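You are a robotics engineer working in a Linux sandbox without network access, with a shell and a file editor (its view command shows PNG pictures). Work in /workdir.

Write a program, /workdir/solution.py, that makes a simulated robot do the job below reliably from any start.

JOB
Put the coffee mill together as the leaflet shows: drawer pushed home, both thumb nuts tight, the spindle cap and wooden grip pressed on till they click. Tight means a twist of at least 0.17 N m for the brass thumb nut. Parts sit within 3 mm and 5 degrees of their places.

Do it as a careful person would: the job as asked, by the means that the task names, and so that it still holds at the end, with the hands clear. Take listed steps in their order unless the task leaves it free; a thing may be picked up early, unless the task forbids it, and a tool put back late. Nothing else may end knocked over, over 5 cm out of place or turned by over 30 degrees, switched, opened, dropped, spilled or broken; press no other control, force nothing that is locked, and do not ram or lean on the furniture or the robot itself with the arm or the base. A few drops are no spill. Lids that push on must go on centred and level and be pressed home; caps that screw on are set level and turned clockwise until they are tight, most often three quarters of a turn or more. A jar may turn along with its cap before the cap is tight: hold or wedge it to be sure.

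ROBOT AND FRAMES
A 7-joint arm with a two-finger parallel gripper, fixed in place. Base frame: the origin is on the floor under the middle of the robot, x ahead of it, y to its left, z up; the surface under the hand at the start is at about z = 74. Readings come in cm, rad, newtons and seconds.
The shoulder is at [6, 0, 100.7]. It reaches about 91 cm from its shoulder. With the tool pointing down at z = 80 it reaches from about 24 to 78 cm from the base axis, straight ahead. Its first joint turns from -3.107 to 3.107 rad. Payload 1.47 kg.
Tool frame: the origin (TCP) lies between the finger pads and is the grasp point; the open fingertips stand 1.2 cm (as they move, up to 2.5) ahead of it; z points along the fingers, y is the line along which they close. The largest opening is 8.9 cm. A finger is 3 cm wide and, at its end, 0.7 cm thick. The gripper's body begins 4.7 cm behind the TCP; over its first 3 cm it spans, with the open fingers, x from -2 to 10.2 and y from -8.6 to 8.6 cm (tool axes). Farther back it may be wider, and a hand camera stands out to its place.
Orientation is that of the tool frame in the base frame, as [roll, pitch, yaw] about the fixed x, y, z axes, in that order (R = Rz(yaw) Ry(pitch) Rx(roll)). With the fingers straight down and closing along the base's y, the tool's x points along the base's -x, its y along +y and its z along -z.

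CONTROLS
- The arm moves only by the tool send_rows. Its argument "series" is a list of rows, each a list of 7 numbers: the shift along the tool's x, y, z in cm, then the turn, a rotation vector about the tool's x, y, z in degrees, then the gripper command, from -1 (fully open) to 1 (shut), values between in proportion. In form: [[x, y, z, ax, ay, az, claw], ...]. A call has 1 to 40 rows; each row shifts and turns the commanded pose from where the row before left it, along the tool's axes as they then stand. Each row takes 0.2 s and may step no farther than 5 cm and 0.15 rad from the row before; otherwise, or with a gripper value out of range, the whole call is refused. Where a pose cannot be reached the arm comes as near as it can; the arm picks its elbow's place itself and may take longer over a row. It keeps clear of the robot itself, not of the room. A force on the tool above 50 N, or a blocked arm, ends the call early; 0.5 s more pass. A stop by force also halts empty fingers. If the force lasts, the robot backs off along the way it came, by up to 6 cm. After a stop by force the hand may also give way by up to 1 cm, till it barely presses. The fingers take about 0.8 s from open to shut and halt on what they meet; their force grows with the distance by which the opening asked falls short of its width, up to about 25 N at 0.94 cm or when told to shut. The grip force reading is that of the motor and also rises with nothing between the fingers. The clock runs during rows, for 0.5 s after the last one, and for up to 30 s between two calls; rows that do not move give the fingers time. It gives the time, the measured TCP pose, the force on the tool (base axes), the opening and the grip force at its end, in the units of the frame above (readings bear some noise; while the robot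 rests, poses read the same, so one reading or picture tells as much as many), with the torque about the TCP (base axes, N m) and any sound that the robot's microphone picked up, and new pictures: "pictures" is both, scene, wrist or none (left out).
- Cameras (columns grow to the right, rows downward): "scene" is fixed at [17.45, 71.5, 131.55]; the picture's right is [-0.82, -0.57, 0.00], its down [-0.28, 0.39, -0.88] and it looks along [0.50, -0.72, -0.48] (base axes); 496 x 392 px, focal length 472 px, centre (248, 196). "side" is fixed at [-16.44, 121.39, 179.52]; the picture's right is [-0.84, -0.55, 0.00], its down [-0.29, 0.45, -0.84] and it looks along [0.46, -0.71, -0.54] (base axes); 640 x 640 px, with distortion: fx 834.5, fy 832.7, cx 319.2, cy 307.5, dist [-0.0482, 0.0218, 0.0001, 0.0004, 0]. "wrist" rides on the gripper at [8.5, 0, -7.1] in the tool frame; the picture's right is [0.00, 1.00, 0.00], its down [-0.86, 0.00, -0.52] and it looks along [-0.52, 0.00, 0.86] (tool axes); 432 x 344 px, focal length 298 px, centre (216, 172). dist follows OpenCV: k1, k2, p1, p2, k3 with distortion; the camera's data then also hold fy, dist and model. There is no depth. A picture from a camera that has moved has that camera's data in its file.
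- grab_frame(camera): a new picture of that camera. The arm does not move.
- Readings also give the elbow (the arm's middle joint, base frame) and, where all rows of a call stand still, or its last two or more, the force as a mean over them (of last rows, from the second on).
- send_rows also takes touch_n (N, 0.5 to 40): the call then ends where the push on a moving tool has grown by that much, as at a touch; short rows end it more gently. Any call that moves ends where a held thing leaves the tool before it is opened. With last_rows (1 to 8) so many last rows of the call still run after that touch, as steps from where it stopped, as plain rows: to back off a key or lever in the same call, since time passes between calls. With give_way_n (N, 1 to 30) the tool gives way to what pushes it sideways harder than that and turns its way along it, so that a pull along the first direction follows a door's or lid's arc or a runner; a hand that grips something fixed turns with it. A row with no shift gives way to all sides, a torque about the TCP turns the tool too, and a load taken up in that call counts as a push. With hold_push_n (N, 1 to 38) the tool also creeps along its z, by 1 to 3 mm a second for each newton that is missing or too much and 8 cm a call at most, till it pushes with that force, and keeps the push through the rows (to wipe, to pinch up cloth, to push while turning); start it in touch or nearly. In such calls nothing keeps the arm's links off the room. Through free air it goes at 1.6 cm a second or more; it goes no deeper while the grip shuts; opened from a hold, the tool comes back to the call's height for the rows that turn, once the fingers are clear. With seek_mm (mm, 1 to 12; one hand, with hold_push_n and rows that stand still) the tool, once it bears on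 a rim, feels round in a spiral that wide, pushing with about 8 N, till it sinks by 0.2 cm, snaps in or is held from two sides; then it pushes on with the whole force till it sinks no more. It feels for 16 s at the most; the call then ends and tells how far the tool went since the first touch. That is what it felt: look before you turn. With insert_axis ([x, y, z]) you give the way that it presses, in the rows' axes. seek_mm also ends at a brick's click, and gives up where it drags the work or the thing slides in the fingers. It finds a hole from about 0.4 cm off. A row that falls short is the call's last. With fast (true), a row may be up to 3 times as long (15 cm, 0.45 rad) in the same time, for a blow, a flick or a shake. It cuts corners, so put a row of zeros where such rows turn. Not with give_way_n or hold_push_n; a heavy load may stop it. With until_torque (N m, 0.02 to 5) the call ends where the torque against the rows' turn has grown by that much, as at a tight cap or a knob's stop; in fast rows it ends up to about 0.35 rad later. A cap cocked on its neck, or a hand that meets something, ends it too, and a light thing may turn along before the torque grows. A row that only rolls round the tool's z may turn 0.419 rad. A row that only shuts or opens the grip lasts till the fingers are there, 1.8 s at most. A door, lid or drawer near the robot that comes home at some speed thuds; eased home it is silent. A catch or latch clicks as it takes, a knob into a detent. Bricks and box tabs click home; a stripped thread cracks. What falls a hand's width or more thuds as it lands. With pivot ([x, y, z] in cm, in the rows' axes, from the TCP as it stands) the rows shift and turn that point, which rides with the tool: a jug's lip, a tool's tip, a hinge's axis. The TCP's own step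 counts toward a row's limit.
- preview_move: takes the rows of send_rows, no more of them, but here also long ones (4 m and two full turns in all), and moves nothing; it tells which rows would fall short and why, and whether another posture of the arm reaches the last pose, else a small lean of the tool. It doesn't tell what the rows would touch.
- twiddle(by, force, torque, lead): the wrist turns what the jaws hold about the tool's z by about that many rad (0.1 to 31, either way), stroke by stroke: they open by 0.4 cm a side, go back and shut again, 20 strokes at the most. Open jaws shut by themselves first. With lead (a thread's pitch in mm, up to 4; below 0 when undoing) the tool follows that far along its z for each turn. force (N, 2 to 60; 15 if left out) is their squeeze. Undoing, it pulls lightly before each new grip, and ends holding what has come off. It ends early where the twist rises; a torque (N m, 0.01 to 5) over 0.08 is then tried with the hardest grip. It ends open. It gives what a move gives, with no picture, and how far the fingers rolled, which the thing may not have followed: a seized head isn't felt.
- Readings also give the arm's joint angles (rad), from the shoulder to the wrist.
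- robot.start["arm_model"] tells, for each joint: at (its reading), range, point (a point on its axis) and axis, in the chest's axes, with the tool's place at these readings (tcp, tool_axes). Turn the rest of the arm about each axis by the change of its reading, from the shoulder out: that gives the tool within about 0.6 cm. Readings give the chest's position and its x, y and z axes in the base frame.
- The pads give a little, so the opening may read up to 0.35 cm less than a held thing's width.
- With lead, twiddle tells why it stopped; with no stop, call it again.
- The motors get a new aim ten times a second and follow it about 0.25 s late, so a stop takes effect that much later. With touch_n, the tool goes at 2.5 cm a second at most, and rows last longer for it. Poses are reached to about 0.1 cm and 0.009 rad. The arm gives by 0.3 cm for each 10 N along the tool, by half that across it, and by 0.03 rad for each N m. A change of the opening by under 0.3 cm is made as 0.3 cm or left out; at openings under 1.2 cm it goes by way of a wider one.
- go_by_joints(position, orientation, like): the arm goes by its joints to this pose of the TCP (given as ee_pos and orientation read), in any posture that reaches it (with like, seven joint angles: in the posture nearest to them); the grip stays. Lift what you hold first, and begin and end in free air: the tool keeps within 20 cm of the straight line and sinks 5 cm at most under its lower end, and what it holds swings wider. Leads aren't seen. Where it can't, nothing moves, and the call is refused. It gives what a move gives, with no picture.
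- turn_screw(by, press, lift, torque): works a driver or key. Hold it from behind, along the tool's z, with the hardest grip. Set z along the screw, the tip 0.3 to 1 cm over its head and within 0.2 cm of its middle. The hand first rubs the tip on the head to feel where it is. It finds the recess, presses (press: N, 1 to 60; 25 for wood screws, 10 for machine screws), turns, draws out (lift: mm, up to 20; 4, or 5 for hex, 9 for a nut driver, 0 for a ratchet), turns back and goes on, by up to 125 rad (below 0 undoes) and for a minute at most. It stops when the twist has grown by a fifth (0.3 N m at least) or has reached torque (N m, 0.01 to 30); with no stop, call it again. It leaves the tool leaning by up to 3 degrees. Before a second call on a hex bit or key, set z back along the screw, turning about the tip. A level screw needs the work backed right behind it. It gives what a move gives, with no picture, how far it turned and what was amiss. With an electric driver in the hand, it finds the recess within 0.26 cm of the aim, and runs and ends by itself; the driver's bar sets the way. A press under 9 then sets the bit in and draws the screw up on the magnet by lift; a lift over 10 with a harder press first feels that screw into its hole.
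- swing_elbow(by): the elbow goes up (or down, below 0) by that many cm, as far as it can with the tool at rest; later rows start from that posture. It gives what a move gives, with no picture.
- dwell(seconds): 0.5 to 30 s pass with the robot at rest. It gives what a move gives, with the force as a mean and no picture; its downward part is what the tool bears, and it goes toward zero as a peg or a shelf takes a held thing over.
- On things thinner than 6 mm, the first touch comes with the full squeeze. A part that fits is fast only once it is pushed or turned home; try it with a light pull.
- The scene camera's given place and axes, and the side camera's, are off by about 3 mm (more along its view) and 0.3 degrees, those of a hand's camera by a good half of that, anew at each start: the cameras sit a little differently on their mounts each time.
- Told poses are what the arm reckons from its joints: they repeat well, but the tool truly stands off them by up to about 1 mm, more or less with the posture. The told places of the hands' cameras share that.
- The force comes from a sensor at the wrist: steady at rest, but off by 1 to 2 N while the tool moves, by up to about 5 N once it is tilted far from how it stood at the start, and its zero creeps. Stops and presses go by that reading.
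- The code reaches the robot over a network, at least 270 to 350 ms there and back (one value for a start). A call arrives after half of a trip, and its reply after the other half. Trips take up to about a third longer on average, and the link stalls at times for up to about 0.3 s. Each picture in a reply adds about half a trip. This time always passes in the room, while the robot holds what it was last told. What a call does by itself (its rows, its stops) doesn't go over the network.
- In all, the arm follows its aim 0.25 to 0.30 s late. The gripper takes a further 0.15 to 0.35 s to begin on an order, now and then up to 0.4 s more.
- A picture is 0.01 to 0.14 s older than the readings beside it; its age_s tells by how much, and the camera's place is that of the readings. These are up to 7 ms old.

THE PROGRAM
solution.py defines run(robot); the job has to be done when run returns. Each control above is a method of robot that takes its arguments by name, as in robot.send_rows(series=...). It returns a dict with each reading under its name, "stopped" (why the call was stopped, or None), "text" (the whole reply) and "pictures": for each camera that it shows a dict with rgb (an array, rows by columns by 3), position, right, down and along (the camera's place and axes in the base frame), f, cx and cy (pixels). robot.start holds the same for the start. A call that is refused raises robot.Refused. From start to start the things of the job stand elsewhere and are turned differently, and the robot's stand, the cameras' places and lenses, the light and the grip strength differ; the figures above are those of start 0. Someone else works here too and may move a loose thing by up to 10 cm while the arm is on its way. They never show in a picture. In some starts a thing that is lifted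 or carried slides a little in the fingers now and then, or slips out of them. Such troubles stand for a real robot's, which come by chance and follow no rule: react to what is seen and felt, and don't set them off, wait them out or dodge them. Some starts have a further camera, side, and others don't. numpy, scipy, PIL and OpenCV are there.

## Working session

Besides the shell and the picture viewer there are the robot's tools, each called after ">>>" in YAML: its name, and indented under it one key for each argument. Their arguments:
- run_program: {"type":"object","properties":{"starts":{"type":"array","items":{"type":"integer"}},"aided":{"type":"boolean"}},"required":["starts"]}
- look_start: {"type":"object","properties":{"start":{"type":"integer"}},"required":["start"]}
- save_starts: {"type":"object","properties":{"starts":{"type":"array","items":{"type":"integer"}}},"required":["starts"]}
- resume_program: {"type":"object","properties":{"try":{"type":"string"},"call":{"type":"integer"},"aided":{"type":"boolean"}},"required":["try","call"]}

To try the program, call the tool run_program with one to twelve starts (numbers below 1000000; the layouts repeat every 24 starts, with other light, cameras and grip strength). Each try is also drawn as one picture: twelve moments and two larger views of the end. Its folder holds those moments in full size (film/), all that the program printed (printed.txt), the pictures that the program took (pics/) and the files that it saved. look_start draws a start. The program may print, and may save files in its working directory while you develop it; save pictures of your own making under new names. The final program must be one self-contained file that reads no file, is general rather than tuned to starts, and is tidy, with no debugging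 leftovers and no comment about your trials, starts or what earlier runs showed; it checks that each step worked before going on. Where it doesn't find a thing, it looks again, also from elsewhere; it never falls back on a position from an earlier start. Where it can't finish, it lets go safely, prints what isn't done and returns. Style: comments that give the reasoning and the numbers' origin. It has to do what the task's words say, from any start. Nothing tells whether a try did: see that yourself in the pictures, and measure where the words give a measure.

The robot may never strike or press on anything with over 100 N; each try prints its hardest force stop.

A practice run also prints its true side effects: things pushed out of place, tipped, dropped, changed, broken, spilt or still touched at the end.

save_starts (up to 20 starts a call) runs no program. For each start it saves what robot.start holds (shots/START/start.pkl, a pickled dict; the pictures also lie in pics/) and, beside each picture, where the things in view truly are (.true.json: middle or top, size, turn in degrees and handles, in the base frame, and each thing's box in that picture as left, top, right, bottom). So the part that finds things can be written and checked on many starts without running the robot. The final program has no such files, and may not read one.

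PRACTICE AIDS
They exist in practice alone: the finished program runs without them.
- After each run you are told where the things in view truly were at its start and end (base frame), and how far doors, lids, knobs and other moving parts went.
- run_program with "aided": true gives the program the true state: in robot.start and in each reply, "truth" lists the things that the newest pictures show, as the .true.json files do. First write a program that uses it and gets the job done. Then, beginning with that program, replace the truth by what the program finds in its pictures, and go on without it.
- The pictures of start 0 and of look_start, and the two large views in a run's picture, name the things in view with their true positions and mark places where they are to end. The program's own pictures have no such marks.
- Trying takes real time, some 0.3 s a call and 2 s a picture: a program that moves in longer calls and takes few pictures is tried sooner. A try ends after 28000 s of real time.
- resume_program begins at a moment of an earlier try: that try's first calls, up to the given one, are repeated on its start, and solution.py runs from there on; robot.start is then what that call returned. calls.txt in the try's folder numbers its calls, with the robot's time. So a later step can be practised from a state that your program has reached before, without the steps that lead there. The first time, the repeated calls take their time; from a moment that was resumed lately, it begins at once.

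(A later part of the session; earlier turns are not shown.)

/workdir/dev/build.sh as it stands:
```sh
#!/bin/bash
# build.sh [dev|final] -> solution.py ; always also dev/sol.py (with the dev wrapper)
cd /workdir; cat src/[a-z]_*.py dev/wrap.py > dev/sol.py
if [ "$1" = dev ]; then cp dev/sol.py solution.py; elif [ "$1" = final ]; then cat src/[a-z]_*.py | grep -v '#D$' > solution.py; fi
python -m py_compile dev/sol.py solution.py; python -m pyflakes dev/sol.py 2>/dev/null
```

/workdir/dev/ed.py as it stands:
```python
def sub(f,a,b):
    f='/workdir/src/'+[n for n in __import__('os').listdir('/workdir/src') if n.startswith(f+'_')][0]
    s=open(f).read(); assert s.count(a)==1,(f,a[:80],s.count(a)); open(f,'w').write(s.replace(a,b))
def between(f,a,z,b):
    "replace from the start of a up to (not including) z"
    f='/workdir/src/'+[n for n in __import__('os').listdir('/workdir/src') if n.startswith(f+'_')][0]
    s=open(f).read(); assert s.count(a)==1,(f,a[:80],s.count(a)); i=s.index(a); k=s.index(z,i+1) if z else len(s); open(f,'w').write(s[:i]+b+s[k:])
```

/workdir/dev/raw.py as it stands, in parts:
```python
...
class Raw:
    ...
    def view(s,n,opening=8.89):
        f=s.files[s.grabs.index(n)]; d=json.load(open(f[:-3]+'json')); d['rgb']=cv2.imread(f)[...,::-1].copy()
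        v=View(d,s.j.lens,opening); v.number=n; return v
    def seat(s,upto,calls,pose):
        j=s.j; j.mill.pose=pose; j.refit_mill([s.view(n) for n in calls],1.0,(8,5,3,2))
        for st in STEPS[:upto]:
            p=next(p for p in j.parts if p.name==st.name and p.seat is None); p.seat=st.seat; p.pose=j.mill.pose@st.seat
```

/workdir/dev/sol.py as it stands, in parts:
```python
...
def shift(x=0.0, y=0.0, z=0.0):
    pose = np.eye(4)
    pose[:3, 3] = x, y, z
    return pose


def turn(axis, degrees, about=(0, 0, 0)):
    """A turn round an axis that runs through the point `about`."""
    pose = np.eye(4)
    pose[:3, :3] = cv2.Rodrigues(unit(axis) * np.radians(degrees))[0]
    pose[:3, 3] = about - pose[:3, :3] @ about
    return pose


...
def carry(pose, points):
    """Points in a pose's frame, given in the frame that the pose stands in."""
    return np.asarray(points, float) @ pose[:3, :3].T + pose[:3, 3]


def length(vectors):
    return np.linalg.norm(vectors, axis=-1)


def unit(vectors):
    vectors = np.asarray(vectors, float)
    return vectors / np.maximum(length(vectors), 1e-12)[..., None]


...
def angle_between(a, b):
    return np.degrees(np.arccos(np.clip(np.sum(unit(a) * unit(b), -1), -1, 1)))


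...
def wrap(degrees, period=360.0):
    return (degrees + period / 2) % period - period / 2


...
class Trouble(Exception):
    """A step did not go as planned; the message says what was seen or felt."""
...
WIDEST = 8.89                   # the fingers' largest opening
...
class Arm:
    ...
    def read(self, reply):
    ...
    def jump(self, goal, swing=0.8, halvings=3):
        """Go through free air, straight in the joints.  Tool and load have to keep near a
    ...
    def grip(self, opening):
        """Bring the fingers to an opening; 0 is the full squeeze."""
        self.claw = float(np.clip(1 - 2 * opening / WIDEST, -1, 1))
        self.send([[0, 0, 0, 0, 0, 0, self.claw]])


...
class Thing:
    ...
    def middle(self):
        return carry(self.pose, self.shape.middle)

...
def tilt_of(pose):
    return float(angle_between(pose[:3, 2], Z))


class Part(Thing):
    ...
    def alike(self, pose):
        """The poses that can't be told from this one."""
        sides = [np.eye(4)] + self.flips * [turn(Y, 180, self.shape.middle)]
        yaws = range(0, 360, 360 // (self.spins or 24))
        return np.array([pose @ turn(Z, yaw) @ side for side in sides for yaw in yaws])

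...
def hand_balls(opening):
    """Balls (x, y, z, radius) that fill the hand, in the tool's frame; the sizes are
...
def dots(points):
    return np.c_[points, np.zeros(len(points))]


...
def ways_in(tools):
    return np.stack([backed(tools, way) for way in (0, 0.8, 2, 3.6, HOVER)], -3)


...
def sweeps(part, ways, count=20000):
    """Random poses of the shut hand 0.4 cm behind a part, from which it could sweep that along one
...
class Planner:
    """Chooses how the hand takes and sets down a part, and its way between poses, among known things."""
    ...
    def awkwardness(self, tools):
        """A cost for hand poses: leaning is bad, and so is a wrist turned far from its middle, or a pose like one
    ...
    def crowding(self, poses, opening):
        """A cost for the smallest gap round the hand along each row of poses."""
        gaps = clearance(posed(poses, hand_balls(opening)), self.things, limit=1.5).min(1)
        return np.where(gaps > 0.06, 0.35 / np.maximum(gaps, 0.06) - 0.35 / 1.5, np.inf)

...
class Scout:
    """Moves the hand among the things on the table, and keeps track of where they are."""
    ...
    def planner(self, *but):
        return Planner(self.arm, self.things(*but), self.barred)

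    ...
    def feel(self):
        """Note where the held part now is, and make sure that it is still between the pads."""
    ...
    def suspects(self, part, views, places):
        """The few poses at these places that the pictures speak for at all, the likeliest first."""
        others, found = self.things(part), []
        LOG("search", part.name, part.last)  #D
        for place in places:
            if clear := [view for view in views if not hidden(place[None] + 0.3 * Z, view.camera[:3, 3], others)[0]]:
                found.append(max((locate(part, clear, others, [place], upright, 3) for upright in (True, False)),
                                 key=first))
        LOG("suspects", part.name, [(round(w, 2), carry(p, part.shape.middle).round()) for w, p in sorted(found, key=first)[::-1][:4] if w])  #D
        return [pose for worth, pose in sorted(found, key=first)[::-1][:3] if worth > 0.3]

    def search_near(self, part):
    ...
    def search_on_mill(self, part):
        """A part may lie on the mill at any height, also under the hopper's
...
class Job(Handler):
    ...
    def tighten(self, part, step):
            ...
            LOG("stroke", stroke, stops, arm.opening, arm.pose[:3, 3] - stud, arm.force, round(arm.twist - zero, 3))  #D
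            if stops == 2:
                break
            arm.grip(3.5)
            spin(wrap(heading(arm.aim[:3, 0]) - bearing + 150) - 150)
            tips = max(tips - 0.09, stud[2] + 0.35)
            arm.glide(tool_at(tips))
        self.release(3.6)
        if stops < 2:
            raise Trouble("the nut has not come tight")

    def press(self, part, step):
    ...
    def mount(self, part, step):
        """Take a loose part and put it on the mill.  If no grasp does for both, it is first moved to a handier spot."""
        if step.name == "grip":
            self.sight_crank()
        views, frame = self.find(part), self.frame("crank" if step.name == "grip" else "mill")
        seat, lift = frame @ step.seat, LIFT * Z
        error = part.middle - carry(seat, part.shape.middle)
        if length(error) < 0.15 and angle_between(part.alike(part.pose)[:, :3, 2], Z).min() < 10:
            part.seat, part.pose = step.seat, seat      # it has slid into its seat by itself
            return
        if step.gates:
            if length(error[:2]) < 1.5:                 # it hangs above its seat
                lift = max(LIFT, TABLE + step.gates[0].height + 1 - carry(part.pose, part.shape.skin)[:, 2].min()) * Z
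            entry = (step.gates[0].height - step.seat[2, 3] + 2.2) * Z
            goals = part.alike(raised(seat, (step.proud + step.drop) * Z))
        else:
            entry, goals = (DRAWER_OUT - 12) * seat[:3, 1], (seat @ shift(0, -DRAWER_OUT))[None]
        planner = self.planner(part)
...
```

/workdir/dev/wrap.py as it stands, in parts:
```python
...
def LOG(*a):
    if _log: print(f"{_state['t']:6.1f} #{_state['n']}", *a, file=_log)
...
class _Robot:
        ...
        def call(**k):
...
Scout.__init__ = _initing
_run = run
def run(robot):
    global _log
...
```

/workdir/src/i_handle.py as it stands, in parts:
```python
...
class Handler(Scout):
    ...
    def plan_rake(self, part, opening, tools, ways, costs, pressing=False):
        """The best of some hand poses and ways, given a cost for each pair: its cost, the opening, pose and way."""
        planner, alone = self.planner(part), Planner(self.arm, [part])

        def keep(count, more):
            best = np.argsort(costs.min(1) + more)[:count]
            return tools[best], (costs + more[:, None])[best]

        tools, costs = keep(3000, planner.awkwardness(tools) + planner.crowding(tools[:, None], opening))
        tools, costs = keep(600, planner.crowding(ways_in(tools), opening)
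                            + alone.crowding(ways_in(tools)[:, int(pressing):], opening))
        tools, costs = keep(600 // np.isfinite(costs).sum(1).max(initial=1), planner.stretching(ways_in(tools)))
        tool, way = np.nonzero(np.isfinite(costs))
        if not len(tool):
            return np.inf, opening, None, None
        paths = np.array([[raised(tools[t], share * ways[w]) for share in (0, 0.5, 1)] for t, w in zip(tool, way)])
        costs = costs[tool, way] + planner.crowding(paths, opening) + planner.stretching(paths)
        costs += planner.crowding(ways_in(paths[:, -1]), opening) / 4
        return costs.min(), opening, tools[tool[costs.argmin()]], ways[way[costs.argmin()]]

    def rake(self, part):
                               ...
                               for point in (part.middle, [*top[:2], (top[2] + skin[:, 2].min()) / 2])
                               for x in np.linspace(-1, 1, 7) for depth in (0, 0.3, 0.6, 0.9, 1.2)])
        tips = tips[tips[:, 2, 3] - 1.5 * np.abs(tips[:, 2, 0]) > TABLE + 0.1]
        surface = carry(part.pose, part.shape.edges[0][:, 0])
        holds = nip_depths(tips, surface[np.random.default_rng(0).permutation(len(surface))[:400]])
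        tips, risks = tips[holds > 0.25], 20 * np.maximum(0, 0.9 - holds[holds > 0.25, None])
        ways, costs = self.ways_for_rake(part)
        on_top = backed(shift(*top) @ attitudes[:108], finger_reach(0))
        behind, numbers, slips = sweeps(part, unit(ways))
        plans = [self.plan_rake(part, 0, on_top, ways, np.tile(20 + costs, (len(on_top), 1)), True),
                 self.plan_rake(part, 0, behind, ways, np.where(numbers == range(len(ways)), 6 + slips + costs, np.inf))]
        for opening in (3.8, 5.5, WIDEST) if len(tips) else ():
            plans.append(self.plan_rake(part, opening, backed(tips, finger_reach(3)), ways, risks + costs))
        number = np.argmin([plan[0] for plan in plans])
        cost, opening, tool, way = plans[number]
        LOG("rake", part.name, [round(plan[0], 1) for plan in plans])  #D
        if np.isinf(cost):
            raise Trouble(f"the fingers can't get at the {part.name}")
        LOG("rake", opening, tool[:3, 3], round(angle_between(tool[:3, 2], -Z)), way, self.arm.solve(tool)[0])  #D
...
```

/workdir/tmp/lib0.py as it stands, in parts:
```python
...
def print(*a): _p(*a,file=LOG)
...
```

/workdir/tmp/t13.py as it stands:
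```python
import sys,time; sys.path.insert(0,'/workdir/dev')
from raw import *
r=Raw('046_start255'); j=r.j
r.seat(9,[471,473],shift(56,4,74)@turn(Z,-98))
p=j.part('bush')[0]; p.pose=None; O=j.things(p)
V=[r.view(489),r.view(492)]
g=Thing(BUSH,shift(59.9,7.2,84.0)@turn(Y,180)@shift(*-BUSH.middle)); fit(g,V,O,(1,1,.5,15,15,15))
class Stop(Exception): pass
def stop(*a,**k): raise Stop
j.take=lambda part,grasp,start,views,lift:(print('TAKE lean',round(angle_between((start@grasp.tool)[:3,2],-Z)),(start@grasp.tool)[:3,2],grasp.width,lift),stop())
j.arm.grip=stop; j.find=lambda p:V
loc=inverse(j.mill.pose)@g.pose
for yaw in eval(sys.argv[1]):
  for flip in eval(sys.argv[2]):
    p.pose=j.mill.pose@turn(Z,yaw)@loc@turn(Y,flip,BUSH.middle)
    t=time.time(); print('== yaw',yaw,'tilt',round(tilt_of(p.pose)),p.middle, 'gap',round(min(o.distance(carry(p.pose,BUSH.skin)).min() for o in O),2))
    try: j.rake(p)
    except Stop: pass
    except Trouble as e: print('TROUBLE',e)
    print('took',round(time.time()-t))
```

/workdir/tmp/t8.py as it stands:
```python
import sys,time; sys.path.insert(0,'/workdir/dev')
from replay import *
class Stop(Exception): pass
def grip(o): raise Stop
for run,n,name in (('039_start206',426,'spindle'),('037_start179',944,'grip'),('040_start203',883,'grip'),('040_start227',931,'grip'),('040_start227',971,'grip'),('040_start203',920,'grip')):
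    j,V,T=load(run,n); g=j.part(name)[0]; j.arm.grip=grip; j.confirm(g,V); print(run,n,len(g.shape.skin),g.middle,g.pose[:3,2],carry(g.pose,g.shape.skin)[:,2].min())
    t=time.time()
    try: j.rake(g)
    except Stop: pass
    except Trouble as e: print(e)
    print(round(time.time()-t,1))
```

```bash
cd /workdir; export OMP_NUM_THREADS=1 OPENBLAS_NUM_THREADS=1; (python tmp/t13.py "[0,-30,-60,-90,25,90,140,180,205,250]" "[0,165]" > tmp/o13.txt 2>&1 &) ; python tmp/t8.py 2>&1 | cut -c1-200; sleep 100; cat tmp/o13.txt | cut -c1-160
```

```text
   0.0 #0 confirm spindle [0.6, 0.2, 0.6] [ 73.21 -28.46  74.96] 94
039_start206 426 38 [ 73.21 -28.46  74.96] [-0.99 -0.1  -0.08] 74.1590793333496
   0.0 #0 rake spindle [0.2, -5.2, -9.7, -12.4, -19.5]
   0.0 #0 rake 8.89 [ 77.88 -27.91  77.39] 20 [-2.41  3.19  0.  ] [[-0.41  1.14  0.    0.94  0.25  0.78 -0.68]]
10.4
   0.0 #0 confirm grip [0.59, 0.0, 0.55] [ 75.06 -53.2   75.34] 74
037_start179 944 276 [ 75.06 -53.2   75.34] [-0.85 -0.45  0.28] 73.9
   0.0 #0 rake grip [inf, 1.9, 2.9, -3.8, -4.4]
   0.0 #0 rake 8.89 [ 74.43 -52.71  76.88] 50 [-3.17  2.44  0.  ] [[-0.66  1.44  0.    0.71 -0.    0.12  0.  ]]
8.5
   0.0 #0 confirm grip [0.66, 0.0, 0.65] [ 75.16 -53.29  75.33] 74
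040_start203 883 276 [ 75.16 -53.29  75.33] [-0.85 -0.45  0.27] 73.9
   0.0 #0 rake grip [inf, 4.4, 2.4, -3.8, -7.4]
   0.0 #0 rake 8.89 [ 73.68 -52.65  76.91] 50 [-3.81  1.21  0.  ] [[-0.65  1.43  0.    0.64 -0.88  0.36  1.08]]
8.4
   0.0 #0 confirm grip [0.66, 0.0, 0.66] [ 75.14 -53.33  75.32] 74
040_start227 931 276 [ 75.14 -53.33  75.32] [-0.85 -0.45  0.28] 73.9
   0.0 #0 rake grip [inf, 4.4, 1.2, -4.6, -6.9]
   0.0 #0 rake 8.89 [ 73.66 -52.79  76.91] 50 [-3.81  1.21  0.  ] [[-0.65  1.44  0.    0.62 -0.87  0.36  1.07]]
7.7
   0.0 #0 confirm grip [0.65, 0.0, 0.66] [ 75.77 -53.89  75.32] 74
040_start227 971 276 [ 75.77 -53.89  75.32] [-0.22 -0.94  0.27] 73.9
   0.0 #0 rake grip [inf, inf, inf, 0.4, -1.1]
   0.0 #0 rake 8.89 [ 74.73 -53.09  76.85] 60 [-3.81  1.22  0.  ] [[-0.66  1.53  0.    0.68  0.   -0.11 -0.  ]]
5.0
   0.0 #0 confirm grip [0.76, 0.0, 0.75] [ 77.06 -53.9   75.28] 75
040_start203 920 276 [ 77.06 -53.9   75.28] [-0.72 -0.64  0.26] 73.9
   0.0 #0 rake grip [inf, inf, inf, inf, inf]
the fingers can't get at the grip
4.8
peak MB 404
```

```bash
cd /workdir; sleep 200; cat tmp/o13.txt | cut -c1-160
```

```text
   0.0 #0 mill 0.43 moved [-0.   -0.08] 0.1
== yaw 0 tilt 165 [60.03  7.15 84.  ] gap 0.0
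   0.0 #0 rake bush [inf, 12.7, inf, inf, inf]
   0.0 #0 rake 0 [60.64 10.01 86.19] 23 [ 1.85 -3.55  0.  ] [[ 0.22  0.74  0.    1.25 -0.08  1.55 -0.27]]
took 20
== yaw 0 tilt 17 [60.03  7.15 84.  ] gap 0.18
   0.0 #0 rake bush [inf, 16.0, 5.5, 0.5, 1.3]
   0.0 #0 rake 5.5 [61.25  7.79 85.85] 20 [3.97 0.52 0.  ] [[ 0.18  0.68  0.    1.36 -0.1   1.44  2.87]]
took 19
== yaw -30 tilt 165 [61.1   4.71 84.  ] gap 0.0
   0.0 #0 rake bush [inf, 10.6, inf, inf, -11.5]
   0.0 #0 rake 8.89 [61.77  4.76 85.31] 0 [ 3.98 -0.36  0.  ] [[ 0.08  0.42  0.    1.82 -0.    0.9   0.  ]]
took 20
== yaw -30 tilt 17 [61.1   4.71 84.  ] gap 0.18
   0.0 #0 rake bush [inf, 12.8, 7.4, 0.5, -14.2]
   0.0 #0 rake 8.89 [61.9   4.02 85.69] 0 [3.99 0.34 0.  ] [[ 0.07  0.42  0.    1.82 -0.    0.91 -0.01]]
took 15
== yaw -60 tilt 165 [60.81  2.05 84.  ] gap 0.0
   0.0 #0 rake bush [inf, 10.8, 8.3, 2.9, -12.7]
   0.0 #0 rake 8.89 [61.44  1.84 85.31] 0 [ 3.81 -1.23  0.  ] [[ 0.03  0.41  0.    1.85 -0.    0.89  0.35]]
took 14
== yaw -60 tilt 17 [60.81  2.05 84.  ] gap 0.18
   0.0 #0 rake bush [inf, 11.0, -0.2, -4.9, -14.8]
   0.0 #0 rake 8.89 [61.14  1.02 85.69] 0 [ 3.81 -1.23  0.  ] [[ 0.02  0.39  0.    1.86 -0.    0.89  0.5 ]]
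took 16
== yaw -90 tilt 165 [59.23 -0.11 84.  ] gap 0.0
   0.0 #0 rake bush [inf, 11.2, inf, 10.1, -4.4]
   0.0 #0 rake 8.89 [60.36 -0.77 84.93] 30 [ 3.76 -1.38  0.  ] [[-0.11  0.79  0.    1.23  0.2   1.61 -2.77]]
took 15
== yaw -90 tilt 17 [59.23 -0.11 84.  ] gap 0.18
   0.0 #0 rake bush [inf, 12.0, 2.9, -0.8, -6.2]
   0.0 #0 rake 8.89 [60.42 -0.8  85.06] 30 [ 3.94 -0.7   0.  ] [[-0.11  0.79  0.    1.23  0.2   1.61 -2.77]]
took 16
== yaw 25 tilt 165 [58.28  8.56 84.  ] gap 0.0
   0.0 #0 rake bush [inf, inf, inf, inf, -3.9]
   0.0 #0 rake 8.89 [58.46  8.77 85.48] 0 [2.04 3.44 0.  ] [[ 0.16  0.33  0.    1.95 -0.    0.86 -0.87]]
took 15
== yaw 25 tilt 17 [58.28  8.56 84.  ] gap 0.18
   0.0 #0 rake bush [inf, inf, inf, inf, -6.3]
   0.0 #0 rake 8.89 [58.62  9.13 85.91] 0 [2.61 3.03 0.  ] [[ 0.17  0.33  0.    1.93 -0.    0.87 -0.86]]
took 15
== yaw 90 tilt 165 [52.77  7.95 84.  ] gap 0.0
   0.0 #0 rake bush [inf, 13.0, inf, 8.7, -7.3]
   0.0 #0 rake 8.89 [51.64  8.63 84.93] 30 [-3.93  0.72  0.  ] [[ 0.25  0.04  0.    2.48 -1.01  0.43  1.67]]
took 13
== yaw 90 tilt 17 [52.77  7.95 84.  ] gap 0.18
   0.0 #0 rake bush [inf, 12.6, 2.4, -1.6, -8.6]
   0.0 #0 rake 8.89 [51.45  8.73 85.32] 30 [-3.45  2.02  0.  ] [[ 0.25  0.02  0.    2.48 -0.99  0.44  1.65]]
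took 13
== yaw 140 tilt 165 [50.83  4.04 84.  ] gap 0.0
   0.0 #0 rake bush [inf, 10.2, 3.7, 1.1, -10.3]
   0.0 #0 rake 8.89 [50.47  4.01 85.3 ] 30 [-3.98 -0.36  0.  ] [[ 0.09 -0.05  0.    2.74  0.   -0.07 -0.  ]]
took 9
== yaw 140 tilt 17 [50.83  4.04 84.  ] gap 0.18
   0.0 #0 rake bush [inf, 10.6, -6.7, -9.3, -13.5]
   0.0 #0 rake 8.89 [49.89  3.96 85.65] 30 [-3.99  0.34  0.  ] [[ 0.09 -0.08  0.    2.76  0.   -0.06 -0.  ]]
took 10
== yaw 180 tilt 165 [51.97  0.69 84.  ] gap 0.0
   0.0 #0 rake bush [inf, 14.2, 18.2, 8.2, -4.0]
   0.0 #0 rake 8.89 [50.63  0.5  84.76] 20 [-1.31 -3.78  0.  ] [[ 0.02 -0.03  0.    2.6   0.25  0.23 -0.4 ]]
took 9
== yaw 180 tilt 17 [51.97  0.69 84.  ] gap 0.18
   0.0 #0 rake bush [inf, 12.5, 2.9, -1.5, -7.0]
   0.0 #0 rake 8.89 [50.77  0.24 85.56] 20 [-4.   -0.06  0.  ] [[ 0.   -0.05  0.    2.57  0.4   0.31 -0.73]]
took 11
== yaw 205 tilt 165 [53.71 -0.71 84.  ] gap 0.0
   0.0 #0 rake bush [inf, inf, inf, inf, -4.8]
   0.0 #0 rake 8.89 [53.3  -1.33 85.27] 30 [-3.1  -2.52  0.  ] [[-0.18  0.11  0.    2.34  0.84  0.68 -1.88]]
took 10
== yaw 205 tilt 17 [53.71 -0.71 84.  ] gap 0.18
   0.0 #0 rake bush [inf, inf, inf, inf, -7.1]
   0.0 #0 rake 8.89 [53.07 -1.77 85.48] 30 [-3.1  -2.52  0.  ] [[-0.19  0.1   0.    2.34  0.83  0.69 -1.88]]
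took 11
== yaw 250 tilt 165 [57.65 -0.97 84.  ] gap 0.0
   0.0 #0 rake bush [inf, inf, inf, inf, -3.4]
   0.0 #0 rake 8.89 [58.39 -2.3  84.63] 30 [ 1.93 -3.5   0.  ] [[-0.21  0.58  0.    1.61  0.4   1.34 -2.45]]
took 10
== yaw 250 tilt 17 [57.65 -0.97 84.  ] gap 0.18
   0.0 #0 rake bush [inf, inf, inf, 15.8, -8.8]
   0.0 #0 rake 8.89 [57.04 -1.89 85.99] 0 [ 1.3  -3.78  0.  ] [[-0.04  0.26  0.    2.03 -0.    0.84  1.38]]
took 11
peak MB 608
```

```bash
cd /workdir; export OMP_NUM_THREADS=1 OPENBLAS_NUM_THREADS=1; grep -n "def plan_rake" -A32 src_046/i_handle.py | head -60; cat > tmp/e6.py <<'EOF'
import sys; sys.path.insert(0,'/workdir/dev')
from ed import *
sub('i','''        planner, alone = self.planner(part), Planner(self.arm, [part])

        def keep''','''        planner, alone, closed = self.planner(part), Planner(self.arm, [part]), min(opening, 2.4)

        def keep''')
sub('i','''planner.awkwardness(tools) + planner.crowding(tools[:, None], opening))
        tools, costs = keep(600, planner.crowding(ways_in(tools), opening)
''','''planner.awkwardness(tools) + planner.crowding(tools[:, None], closed))
        tools, costs = keep(600, planner.crowding(ways_in(tools), opening)
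                            + planner.crowding(tools[:, None], (opening + closed) / 2) / 4
''')
sub('i','costs[tool, way] + planner.crowding(paths, opening)','costs[tool, way] + planner.crowding(paths, closed)')
sub('i','''        behind, numbers, slips = sweeps(part, unit(ways))
''','''        behind, numbers, slips = sweeps(part, unit(ways))
        slips = np.where(numbers == range(len(ways)), slips, np.inf)
''')
sub('i','np.where(numbers == range(len(ways)), 6 + slips + costs, np.inf))]','6 + slips + costs)]')
EOF
python tmp/e6.py; bash dev/build.sh; (python tmp/t13.py "[0,-30,-60,-90,25,90,140,180,205,250]" "[0,165]" > tmp/o13.txt 2>&1 &) ; python tmp/t8.py 2>&1 | cut -c1-200 | grep -v confirm; sleep 230; cat tmp/o13.txt | grep -v took| cut -c1-130
```

```text
176:    def plan_rake(self, part, opening, tools, costs):
177-        """The best of some hand poses for drawing a part 4 cm along the table: its cost, the pose and the way."""
178-        skin, planner = carry(part.pose, part.shape.skin), self.planner(part)
179-        costs = costs + planner.awkwardness(tools) + planner.crowding(ways_in(tools), opening)
180-        costs += Planner(self.arm, [part]).crowding(ways_in(tools)[:, 0 if opening else 1:], opening)
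181-        tools, costs = tools[best := np.argsort(costs)[:600]], costs[best]
182-        costs += planner.stretching(ways_in(tools))
183-        tools, costs = tools[best := np.argsort(costs)[:12]], costs[best]
184-        inward = 4 * unit((self.arm.shoulder - part.middle) * [1, 1, 0])
185-        ways = np.array([carry(turn(Z, angle), inward) for angle in range(0, 360, 15)])
186-        paths = np.array([[raised(tool, share * way) for share in (0, 0.5, 1)] for way in ways for tool in tools])
187-        costs = costs + (planner.crowding(paths, opening) + planner.stretching(paths)).reshape(len(ways), -1)
188-        costs += 0.5 * np.maximum(0, length((part.middle + ways - self.arm.shoulder)[:, :2]) - 70)[:, None]
189-        obstacles = [thing for thing in planner.things if thing not in self.boards or skin[:, 2].min() < TABLE + 0.4]
190-        for share in (0.15, 0.4, 0.7, 1):   # the part had better not run into anything
191-            swept = dots((skin + share * ways[:, None] + 0.2 * Z).reshape(-1, 3)).reshape(len(ways), -1, 4)
192-            costs -= 3 * clearance(swept, obstacles, False, 1.5)[:, None]
193-        costs += np.random.default_rng(part.moves).random(costs.shape)      # a second try goes another way
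194-        way, tool = np.unravel_index(costs.argmin(), costs.shape)
195-        return costs.min(), opening, tools[tool], ways[way]
196-
197-    def rake(self, part):
198-        """No proper grasp gets at a part, so it is drawn to where there is more room: nipped
199-        anyhow or, if the fingers can't get round it, with their shut tips set on its top."""
200-        skin, outward = carry(part.pose, part.shape.skin), heading(part.middle - self.arm.shoulder)
201-        top = skin[skin[:, 2] > skin[:, 2].max() - 0.15].mean(0)
202-        attitudes = np.array([hand_down(outward + yaw, lean) for lean in range(0, 70, 10) for yaw in range(0, 360, 10)])
203-        tips = np.concatenate([shift(*point) @ attitudes @ shift(x, 0, depth)
204-                               for point in (part.middle, [*top[:2], (top[2] + skin[:, 2].min()) / 2])
205-                               for x in np.linspace(-1, 1, 7) for depth in (0.3, 0.6, 0.9, 1.2)])
206-        tips = tips[tips[:, 2, 3] - 1.5 * np.abs(tips[:, 2, 0]) > TABLE + 0.1]
207-        surface = carry(part.pose, part.shape.edges[0][:, 0])
208-        holds = nip_depths(tips, surface[np.random.default_rng(0).permutation(len(surface))[:400]])
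039_start206 426 38 [ 73.21 -28.46  74.96] [-0.99 -0.1  -0.08] 74.1590793333496
   0.0 #0 rake spindle [0.2, -5.0, -6.5, -7.2, -7.5]
   0.0 #0 rake 8.89 [ 77.68 -27.93  77.95] 20 [-2.41  3.19  0.  ] [[-0.41  1.12  0.    0.96  0.25  0.78 -0.69]]
5.5
037_start179 944 276 [ 75.06 -53.2   75.34] [-0.85 -0.45  0.28] 73.9
   0.0 #0 rake grip [inf, 1.9, 3.0, -1.6, -2.9]
   0.0 #0 rake 8.89 [ 73.84 -53.26  76.94] 60 [-3.81  1.21  0.  ] [[-0.69  1.47  0.    0.78 -0.18 -0.16  0.16]]
3.8
040_start203 883 276 [ 75.16 -53.29  75.33] [-0.85 -0.45  0.27] 73.9
   0.0 #0 rake grip [inf, 4.5, 2.6, -2.6, -3.6]
   0.0 #0 rake 8.89 [ 73.68 -52.65  76.91] 50 [-3.81  1.21  0.  ] [[-0.65  1.43  0.    0.64 -0.88  0.36  1.08]]
4.1
040_start227 931 276 [ 75.14 -53.33  75.32] [-0.85 -0.45  0.28] 73.9
   0.0 #0 rake grip [inf, 4.5, 1.4, -3.8, -4.4]
   0.0 #0 rake 8.89 [ 74.67 -52.97  77.12] 50 [-3.17  2.44  0.  ] [[-0.66  1.47  0.    0.65 -0.    0.15  0.  ]]
4.2
040_start227 971 276 [ 75.77 -53.89  75.32] [-0.22 -0.94  0.27] 73.9
   0.0 #0 rake grip [inf, inf, inf, 1.3, 0.5]
   0.0 #0 rake 8.89 [ 74.73 -53.09  76.85] 60 [-3.81  1.22  0.  ] [[-0.66  1.53  0.    0.68  0.   -0.11 -0.  ]]
4.1
040_start203 920 276 [ 77.06 -53.9   75.28] [-0.72 -0.64  0.26] 73.9
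   0.0 #0 rake grip [inf, inf, inf, inf, inf]
the fingers can't get at the grip
3.6
peak MB 405
   0.0 #0 mill 0.43 moved [-0.   -0.08] 0.1
== yaw 0 tilt 165 [60.03  7.15 84.  ] gap 0.0
   0.0 #0 rake bush [inf, 12.9, inf, inf, inf]
   0.0 #0 rake 0 [60.64 10.01 86.19] 23 [ 1.85 -3.55  0.  ] [[ 0.22  0.74  0.    1.25 -0.08  1.55 -0.27]]
== yaw 0 tilt 17 [60.03  7.15 84.  ] gap 0.18
   0.0 #0 rake bush [inf, 16.1, 8.8, 7.3, 7.8]
   0.0 #0 rake 5.5 [61.94  7.67 86.1 ] 20 [3.97 0.52 0.  ] [[ 0.2   0.69  0.    1.35 -0.15  1.42  2.73]]
== yaw -30 tilt 165 [61.1   4.71 84.  ] gap 0.0
   0.0 #0 rake bush [inf, 10.7, inf, inf, inf]
   0.0 #0 rake 0 [63.26  2.47 86.17] 23 [-0.34  3.99  0.  ] [[ 0.06  0.83  0.    1.1  -0.04  1.61 -0.09]]
== yaw -30 tilt 17 [61.1   4.71 84.  ] gap 0.18
   0.0 #0 rake bush [inf, 12.9, 12.0, 5.4, 4.5]
   0.0 #0 rake 8.89 [62.87  3.52 85.82] 20 [3.99 0.34 0.  ] [[ 0.02  0.73  0.    1.27  0.1   1.47 -2.88]]
== yaw -60 tilt 165 [60.81  2.05 84.  ] gap 0.0
   0.0 #0 rake bush [inf, 11.0, inf, inf, inf]
   0.0 #0 rake 0 [61.09 -1.28 86.14] 19 [1.87 3.54 0.  ] [[-0.12  0.55  0.    1.58  0.26  1.25  0.21]]
== yaw -60 tilt 17 [60.81  2.05 84.  ] gap 0.18
   0.0 #0 rake bush [inf, 11.3, 1.4, 0.9, 0.8]
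   0.0 #0 rake 8.89 [62.52  1.5  86.01] 20 [ 3.96 -0.55  0.  ] [[-0.02  0.71  0.    1.3   0.1   1.46 -2.87]]
== yaw -90 tilt 165 [59.23 -0.11 84.  ] gap 0.0
   0.0 #0 rake bush [inf, 11.3, inf, inf, inf]
   0.0 #0 rake 0 [58.55 -2.81 86.29] 31 [3.47 1.99 0.  ] [[-0.13  0.73  0.    1.28  0.16  1.64 -2.16]]
== yaw -90 tilt 17 [59.23 -0.11 84.  ] gap 0.18
   0.0 #0 rake bush [inf, 12.2, 6.6, 5.6, 6.2]
   0.0 #0 rake 5.5 [60.38 -1.48 86.01] 20 [ 3.94 -0.7   0.  ] [[-0.12  0.55  0.    1.58  0.25  1.28 -2.49]]
== yaw 25 tilt 165 [58.28  8.56 84.  ] gap 0.0
   0.0 #0 rake bush [inf, inf, inf, inf, inf]
TROUBLE the fingers can't get at the bush
== yaw 25 tilt 17 [58.28  8.56 84.  ] gap 0.18
   0.0 #0 rake bush [inf, inf, inf, inf, inf]
TROUBLE the fingers can't get at the bush
== yaw 90 tilt 165 [52.77  7.95 84.  ] gap 0.0
   0.0 #0 rake bush [inf, 13.1, inf, inf, inf]
   0.0 #0 rake 0 [49.69  7.28 86.13] 43 [3.08 2.55 0.  ] [[ 0.48  0.14  0.    2.3  -0.94  1.01  0.39]]
== yaw 90 tilt 17 [52.77  7.95 84.  ] gap 0.18
   0.0 #0 rake bush [inf, 14.8, 6.0, 4.9, 5.4]
   0.0 #0 rake 5.5 [51.62  9.34 86.01] 20 [-3.93  0.72  0.  ] [[ 0.3   0.08  0.    2.33 -0.54  0.67  1.6 ]]
== yaw 140 tilt 165 [50.83  4.04 84.  ] gap 0.0
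   0.0 #0 rake bush [inf, 10.5, 5.4, 4.4, 3.9]
   0.0 #0 rake 8.89 [49.16  4.53 85.89] 20 [-3.87  1.03  0.  ] [[ 0.11 -0.1   0.    2.61 -0.4   0.32  0.73]]
== yaw 140 tilt 17 [50.83  4.04 84.  ] gap 0.18
   0.0 #0 rake bush [inf, 13.1, -4.8, -6.1, -6.4]
   0.0 #0 rake 8.89 [49.2   4.47 85.73] 20 [-3.99  0.34  0.  ] [[ 0.11 -0.09  0.    2.61 -0.4   0.32  0.73]]
== yaw 180 tilt 165 [51.97  0.69 84.  ] gap 0.0
   0.0 #0 rake bush [inf, 11.6, inf, inf, inf]
   0.0 #0 rake 0 [51.74 -2.37 86.63] 23 [-2.62  3.03  0.  ] [[-0.08 -0.04  0.    2.51  0.58  0.39 -1.27]]
== yaw 180 tilt 17 [51.97  0.69 84.  ] gap 0.18
   0.0 #0 rake bush [inf, 14.3, 6.1, 4.9, 5.9]
   0.0 #0 rake 5.5 [50.43 -0.23 86.01] 20 [-3.93 -0.75  0.  ] [[-0.03 -0.06  0.    2.54  0.49  0.4  -1.  ]]
== yaw 205 tilt 165 [53.71 -0.71 84.  ] gap 0.0
   0.0 #0 rake bush [inf, inf, inf, inf, inf]
TROUBLE the fingers can't get at the bush
== yaw 205 tilt 17 [53.71 -0.71 84.  ] gap 0.18
   0.0 #0 rake bush [inf, inf, inf, inf, inf]
TROUBLE the fingers can't get at the bush
== yaw 250 tilt 165 [57.65 -0.97 84.  ] gap 0.0
   0.0 #0 rake bush [inf, inf, inf, inf, inf]
TROUBLE the fingers can't get at the bush
== yaw 250 tilt 17 [57.65 -0.97 84.  ] gap 0.18
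   0.0 #0 rake bush [inf, 18.9, inf, inf, inf]
   0.0 #0 rake 0 [61.64 -0.93 86.25] 33 [-3.78 -1.3   0.  ] [[-0.17  0.78  0.    1.23  0.36  1.6  -0.5 ]]
peak MB 594
```

```bash
cd /workdir; for d in runs/04[0-5]_* runs/03[5-9]_*; do [ -f $d/log.txt ] && grep -A12 "slipped out" $d/log.txt | grep -m20 -E "search " | awk -v d=$(basename $d) '{print d, $0}' ; done | awk '!s[$1 $5 $6 $7]++' | cut -c1-110 | head -70; ls runs | cut -d_ -f1 | uniq -c | tail -14
```

```text
040_start206 1627.4 #878 search cap [ 58.23 -52.6   75.69]
040_start211 1406.3 #733 search crank [ 58.58 -15.96  79.3 ]
040_start215  904.6 #512 search bridge [51.04 30.93 78.68]
040_start227  278.2 #161 search drawer [ 69.28 -39.15  80.16]
040_start230 1123.8 #611 search nut [ 59.   -16.88  95.95]
040_start230 1469.6 #778 search lid [ 74.44 -34.45  79.79]
040_start237  425.7 #230 search spring [67.47  4.36 90.87]
044_start242  727.6 #386 search bridge [56.11 21.09 78.47]
044_start246  188.5 #117 search drawer [ 68.2  -59.78  87.18]
044_start246 1442.8 #785 search washer [ 55.86 -16.45 102.64]
037_start167 1738.1 #939 search cap [ 64.36 -27.71  78.43]
037_start172  321.3 #177 search burr [81.15  9.97 83.3 ]
037_start175 1330.0 #722 search lid [ 70.85 -23.06  86.54]
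039_start201  726.6 #421 search hopper [71.52  8.43 92.36]
039_start206  433.0 #267 search drawer [ 37.92 -33.98  79.45]
039_start206  593.0 #343 search burr [70.95  1.64 92.39]
039_start206  708.6 #409 search spindle [ 58.21 -14.91  99.11]
039_start213  618.6 #353 search hopper [77.34 10.42 94.22]
039_start214 1014.5 #559 search nut [58.01 35.52 77.87]
      6 032
     10 033
     12 034
      1 035
      1 036
     12 037
      1 038
     12 039
     12 040
      1 042
      1 043
     12 044
      1 045
     12 046
```

```bash
cd /workdir; export OMP_NUM_THREADS=1 OPENBLAS_NUM_THREADS=1; cat runs/046_start258/printed.txt | head -30; cat runs/046_start259/printed.txt | head -20;  cat runs/046_start255/printed.txt | head; grep -n grab runs/046_start255/calls.txt | awk -F: '{print $2}' | awk '$1>465 && $1<560 {printf "%s ", $1}'; cat tmp/t12.py
```

```text
Trying again: the nut slipped out of the fingers
Trying again: the nut has not come tight
Trying again: the nut has not come tight
Trying again: the nut has not come tight
Trying again: the nut has not come tight
Trying again: the nut has not come tight
Trying again: the nut has not come tight
Trying again: the nut has not come tight
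Trying again: the nut has not come tight
Trying again: the nut has not come tight
Trying again: the nut has not come tight
Trying again: the nut has not come tight
Stopped: the nut did not get into its place.  Not done: nut, lid, lid, wheel, washer, crank, cap, grip
Trying again: the fingers closed to 0.0 cm on the burr, not to 4.2
Trying again: the hopper slipped out of the fingers
Trying again: the washer slipped out of the fingers
Trying again: the washer slipped out of the fingers
Trying again: the washer is nowhere to be seen
Trying again: the washer is nowhere to be seen
Trying again: the washer is nowhere to be seen
Trying again: the washer is nowhere to be seen
Trying again: the washer is nowhere to be seen
Trying again: the washer is nowhere to be seen
Trying again: the washer is nowhere to be seen
Trying again: the washer is nowhere to be seen
Trying again: the washer is nowhere to be seen
Trying again: the washer is nowhere to be seen
Stopped: the washer did not get into its place.  Not done: washer, crank, cap, grip
Trying again: the fingers closed to 0.0 cm on the spring, not to 1.6
Trying again: the bush slipped out of the fingers
No close look for the bush: the camera can't get near enough
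Trying again: the bush is nowhere to be seen
Trying again: the bush is nowhere to be seen
Trying again: the bush is nowhere to be seen
Trying again: the bush is nowhere to be seen
Trying again: the bush is nowhere to be seen
No close look for the bush: the camera can't get near enough
Trying again: the bush is nowhere to be seen
466 471 473 475 477 481 485 489 492 494 496 499 502 504 506 508 510 512 514 516 518 520 522 524 527 530 532 534 536 538 540 542 544 546 548 550 554 556 import sys; sys.path.insert(0,'/workdir/dev')
from raw import *
r=Raw('046_start255'); j=r.j
r.seat(9,[471,473],shift(56,4,74)@turn(Z,-98))
p=j.part('bush')[0]; p.pose=None; O=j.things(p)
true=np.array([59.9,7.2,84.0])
for n in [k for k in r.grabs if 470<k<512]:
    v=r.view(n); print(n,'off-centre',round(angle_between(true-v.camera[:3,3],v.camera[:3,2])),'hidden',hidden(true[None],v.camera[:3,3],O),'dist',round(length(true-v.camera[:3,3])))
V=[r.view(489),r.view(492)]
ims=[]
for up in (True,False):
    w,pose=locate(p,V,O,[true-[0,0,.1]],up,4)
    if pose is None: print(up,w); continue
    print(up,w,carry(pose,p.shape.middle),tilt_of(pose),evidence(Thing(BUSH,pose),V,O),colour_of(Thing(BUSH,pose),V,O))
g=Thing(BUSH,shift(*true)@turn(Y,180)@shift(*-BUSH.middle)); fit(g,V,O,(1,1,.5,15,15,15)); skin=carry(g.pose,BUSH.skin)
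print(g.middle,tilt_of(g.pose),evidence(g,V,O),evidence(g,V),colour_of(g,V,O),BRONZE,belief(p,g.pose,V,O),min(o.distance(skin).min() for o in O))
for v,i in zip(V,draw(V,[g],O,k=2)):
    u=np.int32(v.project(true)[0]*2); ims.append(cv2.resize(i[u[1]-100:u[1]+100,u[0]-100:u[0]+100],None,fx=2,fy=2))
cv2.imwrite('tmp/a.png',np.hstack(ims))
```

```bash
cd /workdir; export OMP_NUM_THREADS=1 OPENBLAS_NUM_THREADS=1; cat > tmp/e7.py <<'EOF'
import sys; sys.path.insert(0,'/workdir/dev')
from ed import *
sub('j','''        if stops < 2:
            raise Trouble("the nut has not come tight")''','''        if stops < 2:
            part.seat = None    # it is looked at afresh; on its head it would not take the thread
            raise Trouble("the nut has not come tight")''')
sub('j','''        if length(error) < 0.15 and angle_between(part.alike(part.pose)[:, :3, 2], Z).min() < 10:
            part.seat, part.pose = step.seat, seat      # it has slid into its seat by itself
''','''        if length(error) < 0.15 + step.proud / 2 and angle_between(part.alike(part.pose)[:, :3, 2], Z).min() < 10:
            part.seat, part.pose = step.seat, seat      # it is in its seat, or on its thread, already
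''')
EOF
python tmp/e7.py; bash dev/build.sh
cat > tmp/t14.py <<'EOF'
import sys,time; sys.path.insert(0,'/workdir/dev')
from raw import *
r=Raw('046_start255'); j=r.j
r.seat(9,[471,473],shift(56,4,74)@turn(Z,-98))
p=j.part('bush')[0]; p.pose=None
for calls in ([475,477,481,485,489,492],):
    j.look_at=lambda *a,**k:[r.view(n) for n in calls]
    t=time.time(); ps=j.search_on_mill(p); print([ (carry(q,p.shape.middle),round(tilt_of(q))) for q in ps],time.time()-t)
    for other in ('nut','washer','cap','wheel'):
        q=j.part(other)[0]; keep=q.pose; q.pose=None
        t=time.time(); ps=j.search_on_mill(q); print(other,len(ps),time.time()-t); q.pose=keep
EOF
python tmp/t14.py 2>&1 | cut -c1-250
```

```text
   0.0 #0 mill 0.43 moved [-0.   -0.08] 0.1
   0.0 #0 search bush None
   0.0 #0 suspects bush [(0.58, array([60.,  2., 86.])), (0.58, array([60.,  7., 84.])), (0.57, array([60.,  7., 84.])), (0.47, array([61.,  5., 87.]))]
[(array([59.92,  1.92, 86.19]), 55), (array([60.08,  7.09, 84.07]), 164), (array([60.08,  7.1 , 84.06]), 166)] 16.115710973739624
   0.0 #0 search nut None
   0.0 #0 suspects nut [(0.43, array([49.,  4., 82.])), (0.41, array([55.,  5., 86.])), (0.39, array([49.,  3., 82.])), (0.37, array([55.,  8., 86.]))]
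nut 3 15.907694339752197
   0.0 #0 search washer None
   0.0 #0 suspects washer [(0.49, array([60.,  7., 85.])), (0.47, array([60.,  7., 84.])), (0.46, array([60.,  7., 84.])), (0.45, array([60.,  7., 84.]))]
washer 3 12.824376344680786
   0.0 #0 search cap None
   0.0 #0 suspects cap [(0.54, array([54.,  6., 85.])), (0.5, array([60.,  4., 88.])), (0.49, array([60.,  7., 84.])), (0.48, array([60.,  7., 84.]))]
cap 3 22.68966579437256
   0.0 #0 search wheel None
   0.0 #0 suspects wheel [(0.48, array([56.,  4., 85.])), (0.46, array([56.,  4., 85.])), (0.31, array([49.,  5., 84.])), (0.31, array([55.,  4., 86.]))]
wheel 3 16.563359260559082
peak MB 136
```

```bash
cd /workdir; export OMP_NUM_THREADS=1 OPENBLAS_NUM_THREADS=1; cat > tmp/e8.py <<'EOF'
import sys; sys.path.insert(0,'/workdir/dev')
from ed import *
sub('h','''        return [pose for worth, pose in sorted(found, key=first)[::-1][:3] if worth > 0.3]
''','''        poses = []
        for worth, pose in sorted(found, key=first)[::-1]:
            if worth > 0.3 and all(length(carry(pose - other, part.shape.middle)) > 1 for other in poses):
                poses.append(pose)
        return poses[:3]
''')
s=open('/workdir/dev/wrap.py').read()
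s=s.replace('_run = run\n','''if os.path.exists('/workdir/dev/stress.txt'):
    _P = eval(open('/workdir/dev/stress.txt').read()); _travel = Scout.travel
    def _stressed(self, goal):
        part = self.held
        if part and not getattr(part, 'tested', False):
            part.tested = True; rng = np.random.default_rng(int(abs(self.mill.pose[0, 3] + self.arm.pose[1, 3]) * 1e4))
            if rng.random() < _P.get(part.name, _P['*']):
                route = self.planner().route(goal, np.r_[hand_balls(round(self.arm.opening, 1)), dots(carry(self.hold, part.shape.skin))])
                if route:
                    pts = [self.arm.joints] + route; legs = np.r_[0, np.cumsum(np.abs(np.diff(pts, axis=0))[:, :4].max(1))]
                    u = rng.random() * legs[-1]; k = np.searchsorted(legs, u) - 1
                    for q in pts[1:k + 1] + [pts[k] + (pts[k + 1] - pts[k]) * (u - legs[k]) / (legs[k + 1] - legs[k])]: self.arm.jump(q)
                    self.feel(); LOG('STRESS drop', part.name, part.middle); print('STRESS drop', part.name, part.middle.round())
                    self.arm.grip(min(WIDEST, self.arm.opening + 2)); self.arm.call('dwell', seconds=0.5); self.arm.grip(0); self.feel()
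        return _travel(self, goal)
    Scout.travel = _stressed
_run = run
''')
open('/workdir/dev/wrap.py','w').write(s)
EOF
python tmp/e8.py; echo "{'*':0.28,'nut':0.4,'bush':0.5}" > dev/stress.txt; bash dev/build.sh dev; python tmp/t14.py 2>&1 | cut -c1-250 | head -4
```

```text
   0.0 #0 mill 0.43 moved [-0.   -0.08] 0.1
   0.0 #0 search bush None
   0.0 #0 suspects bush [(0.58, array([60.,  2., 86.])), (0.58, array([60.,  7., 84.])), (0.57, array([60.,  7., 84.])), (0.47, array([61.,  5., 87.]))]
[(array([59.92,  1.92, 86.19]), 55), (array([60.08,  7.09, 84.07]), 164), (array([60.62,  4.51, 86.64]), 51)] 16.866557359695435
```

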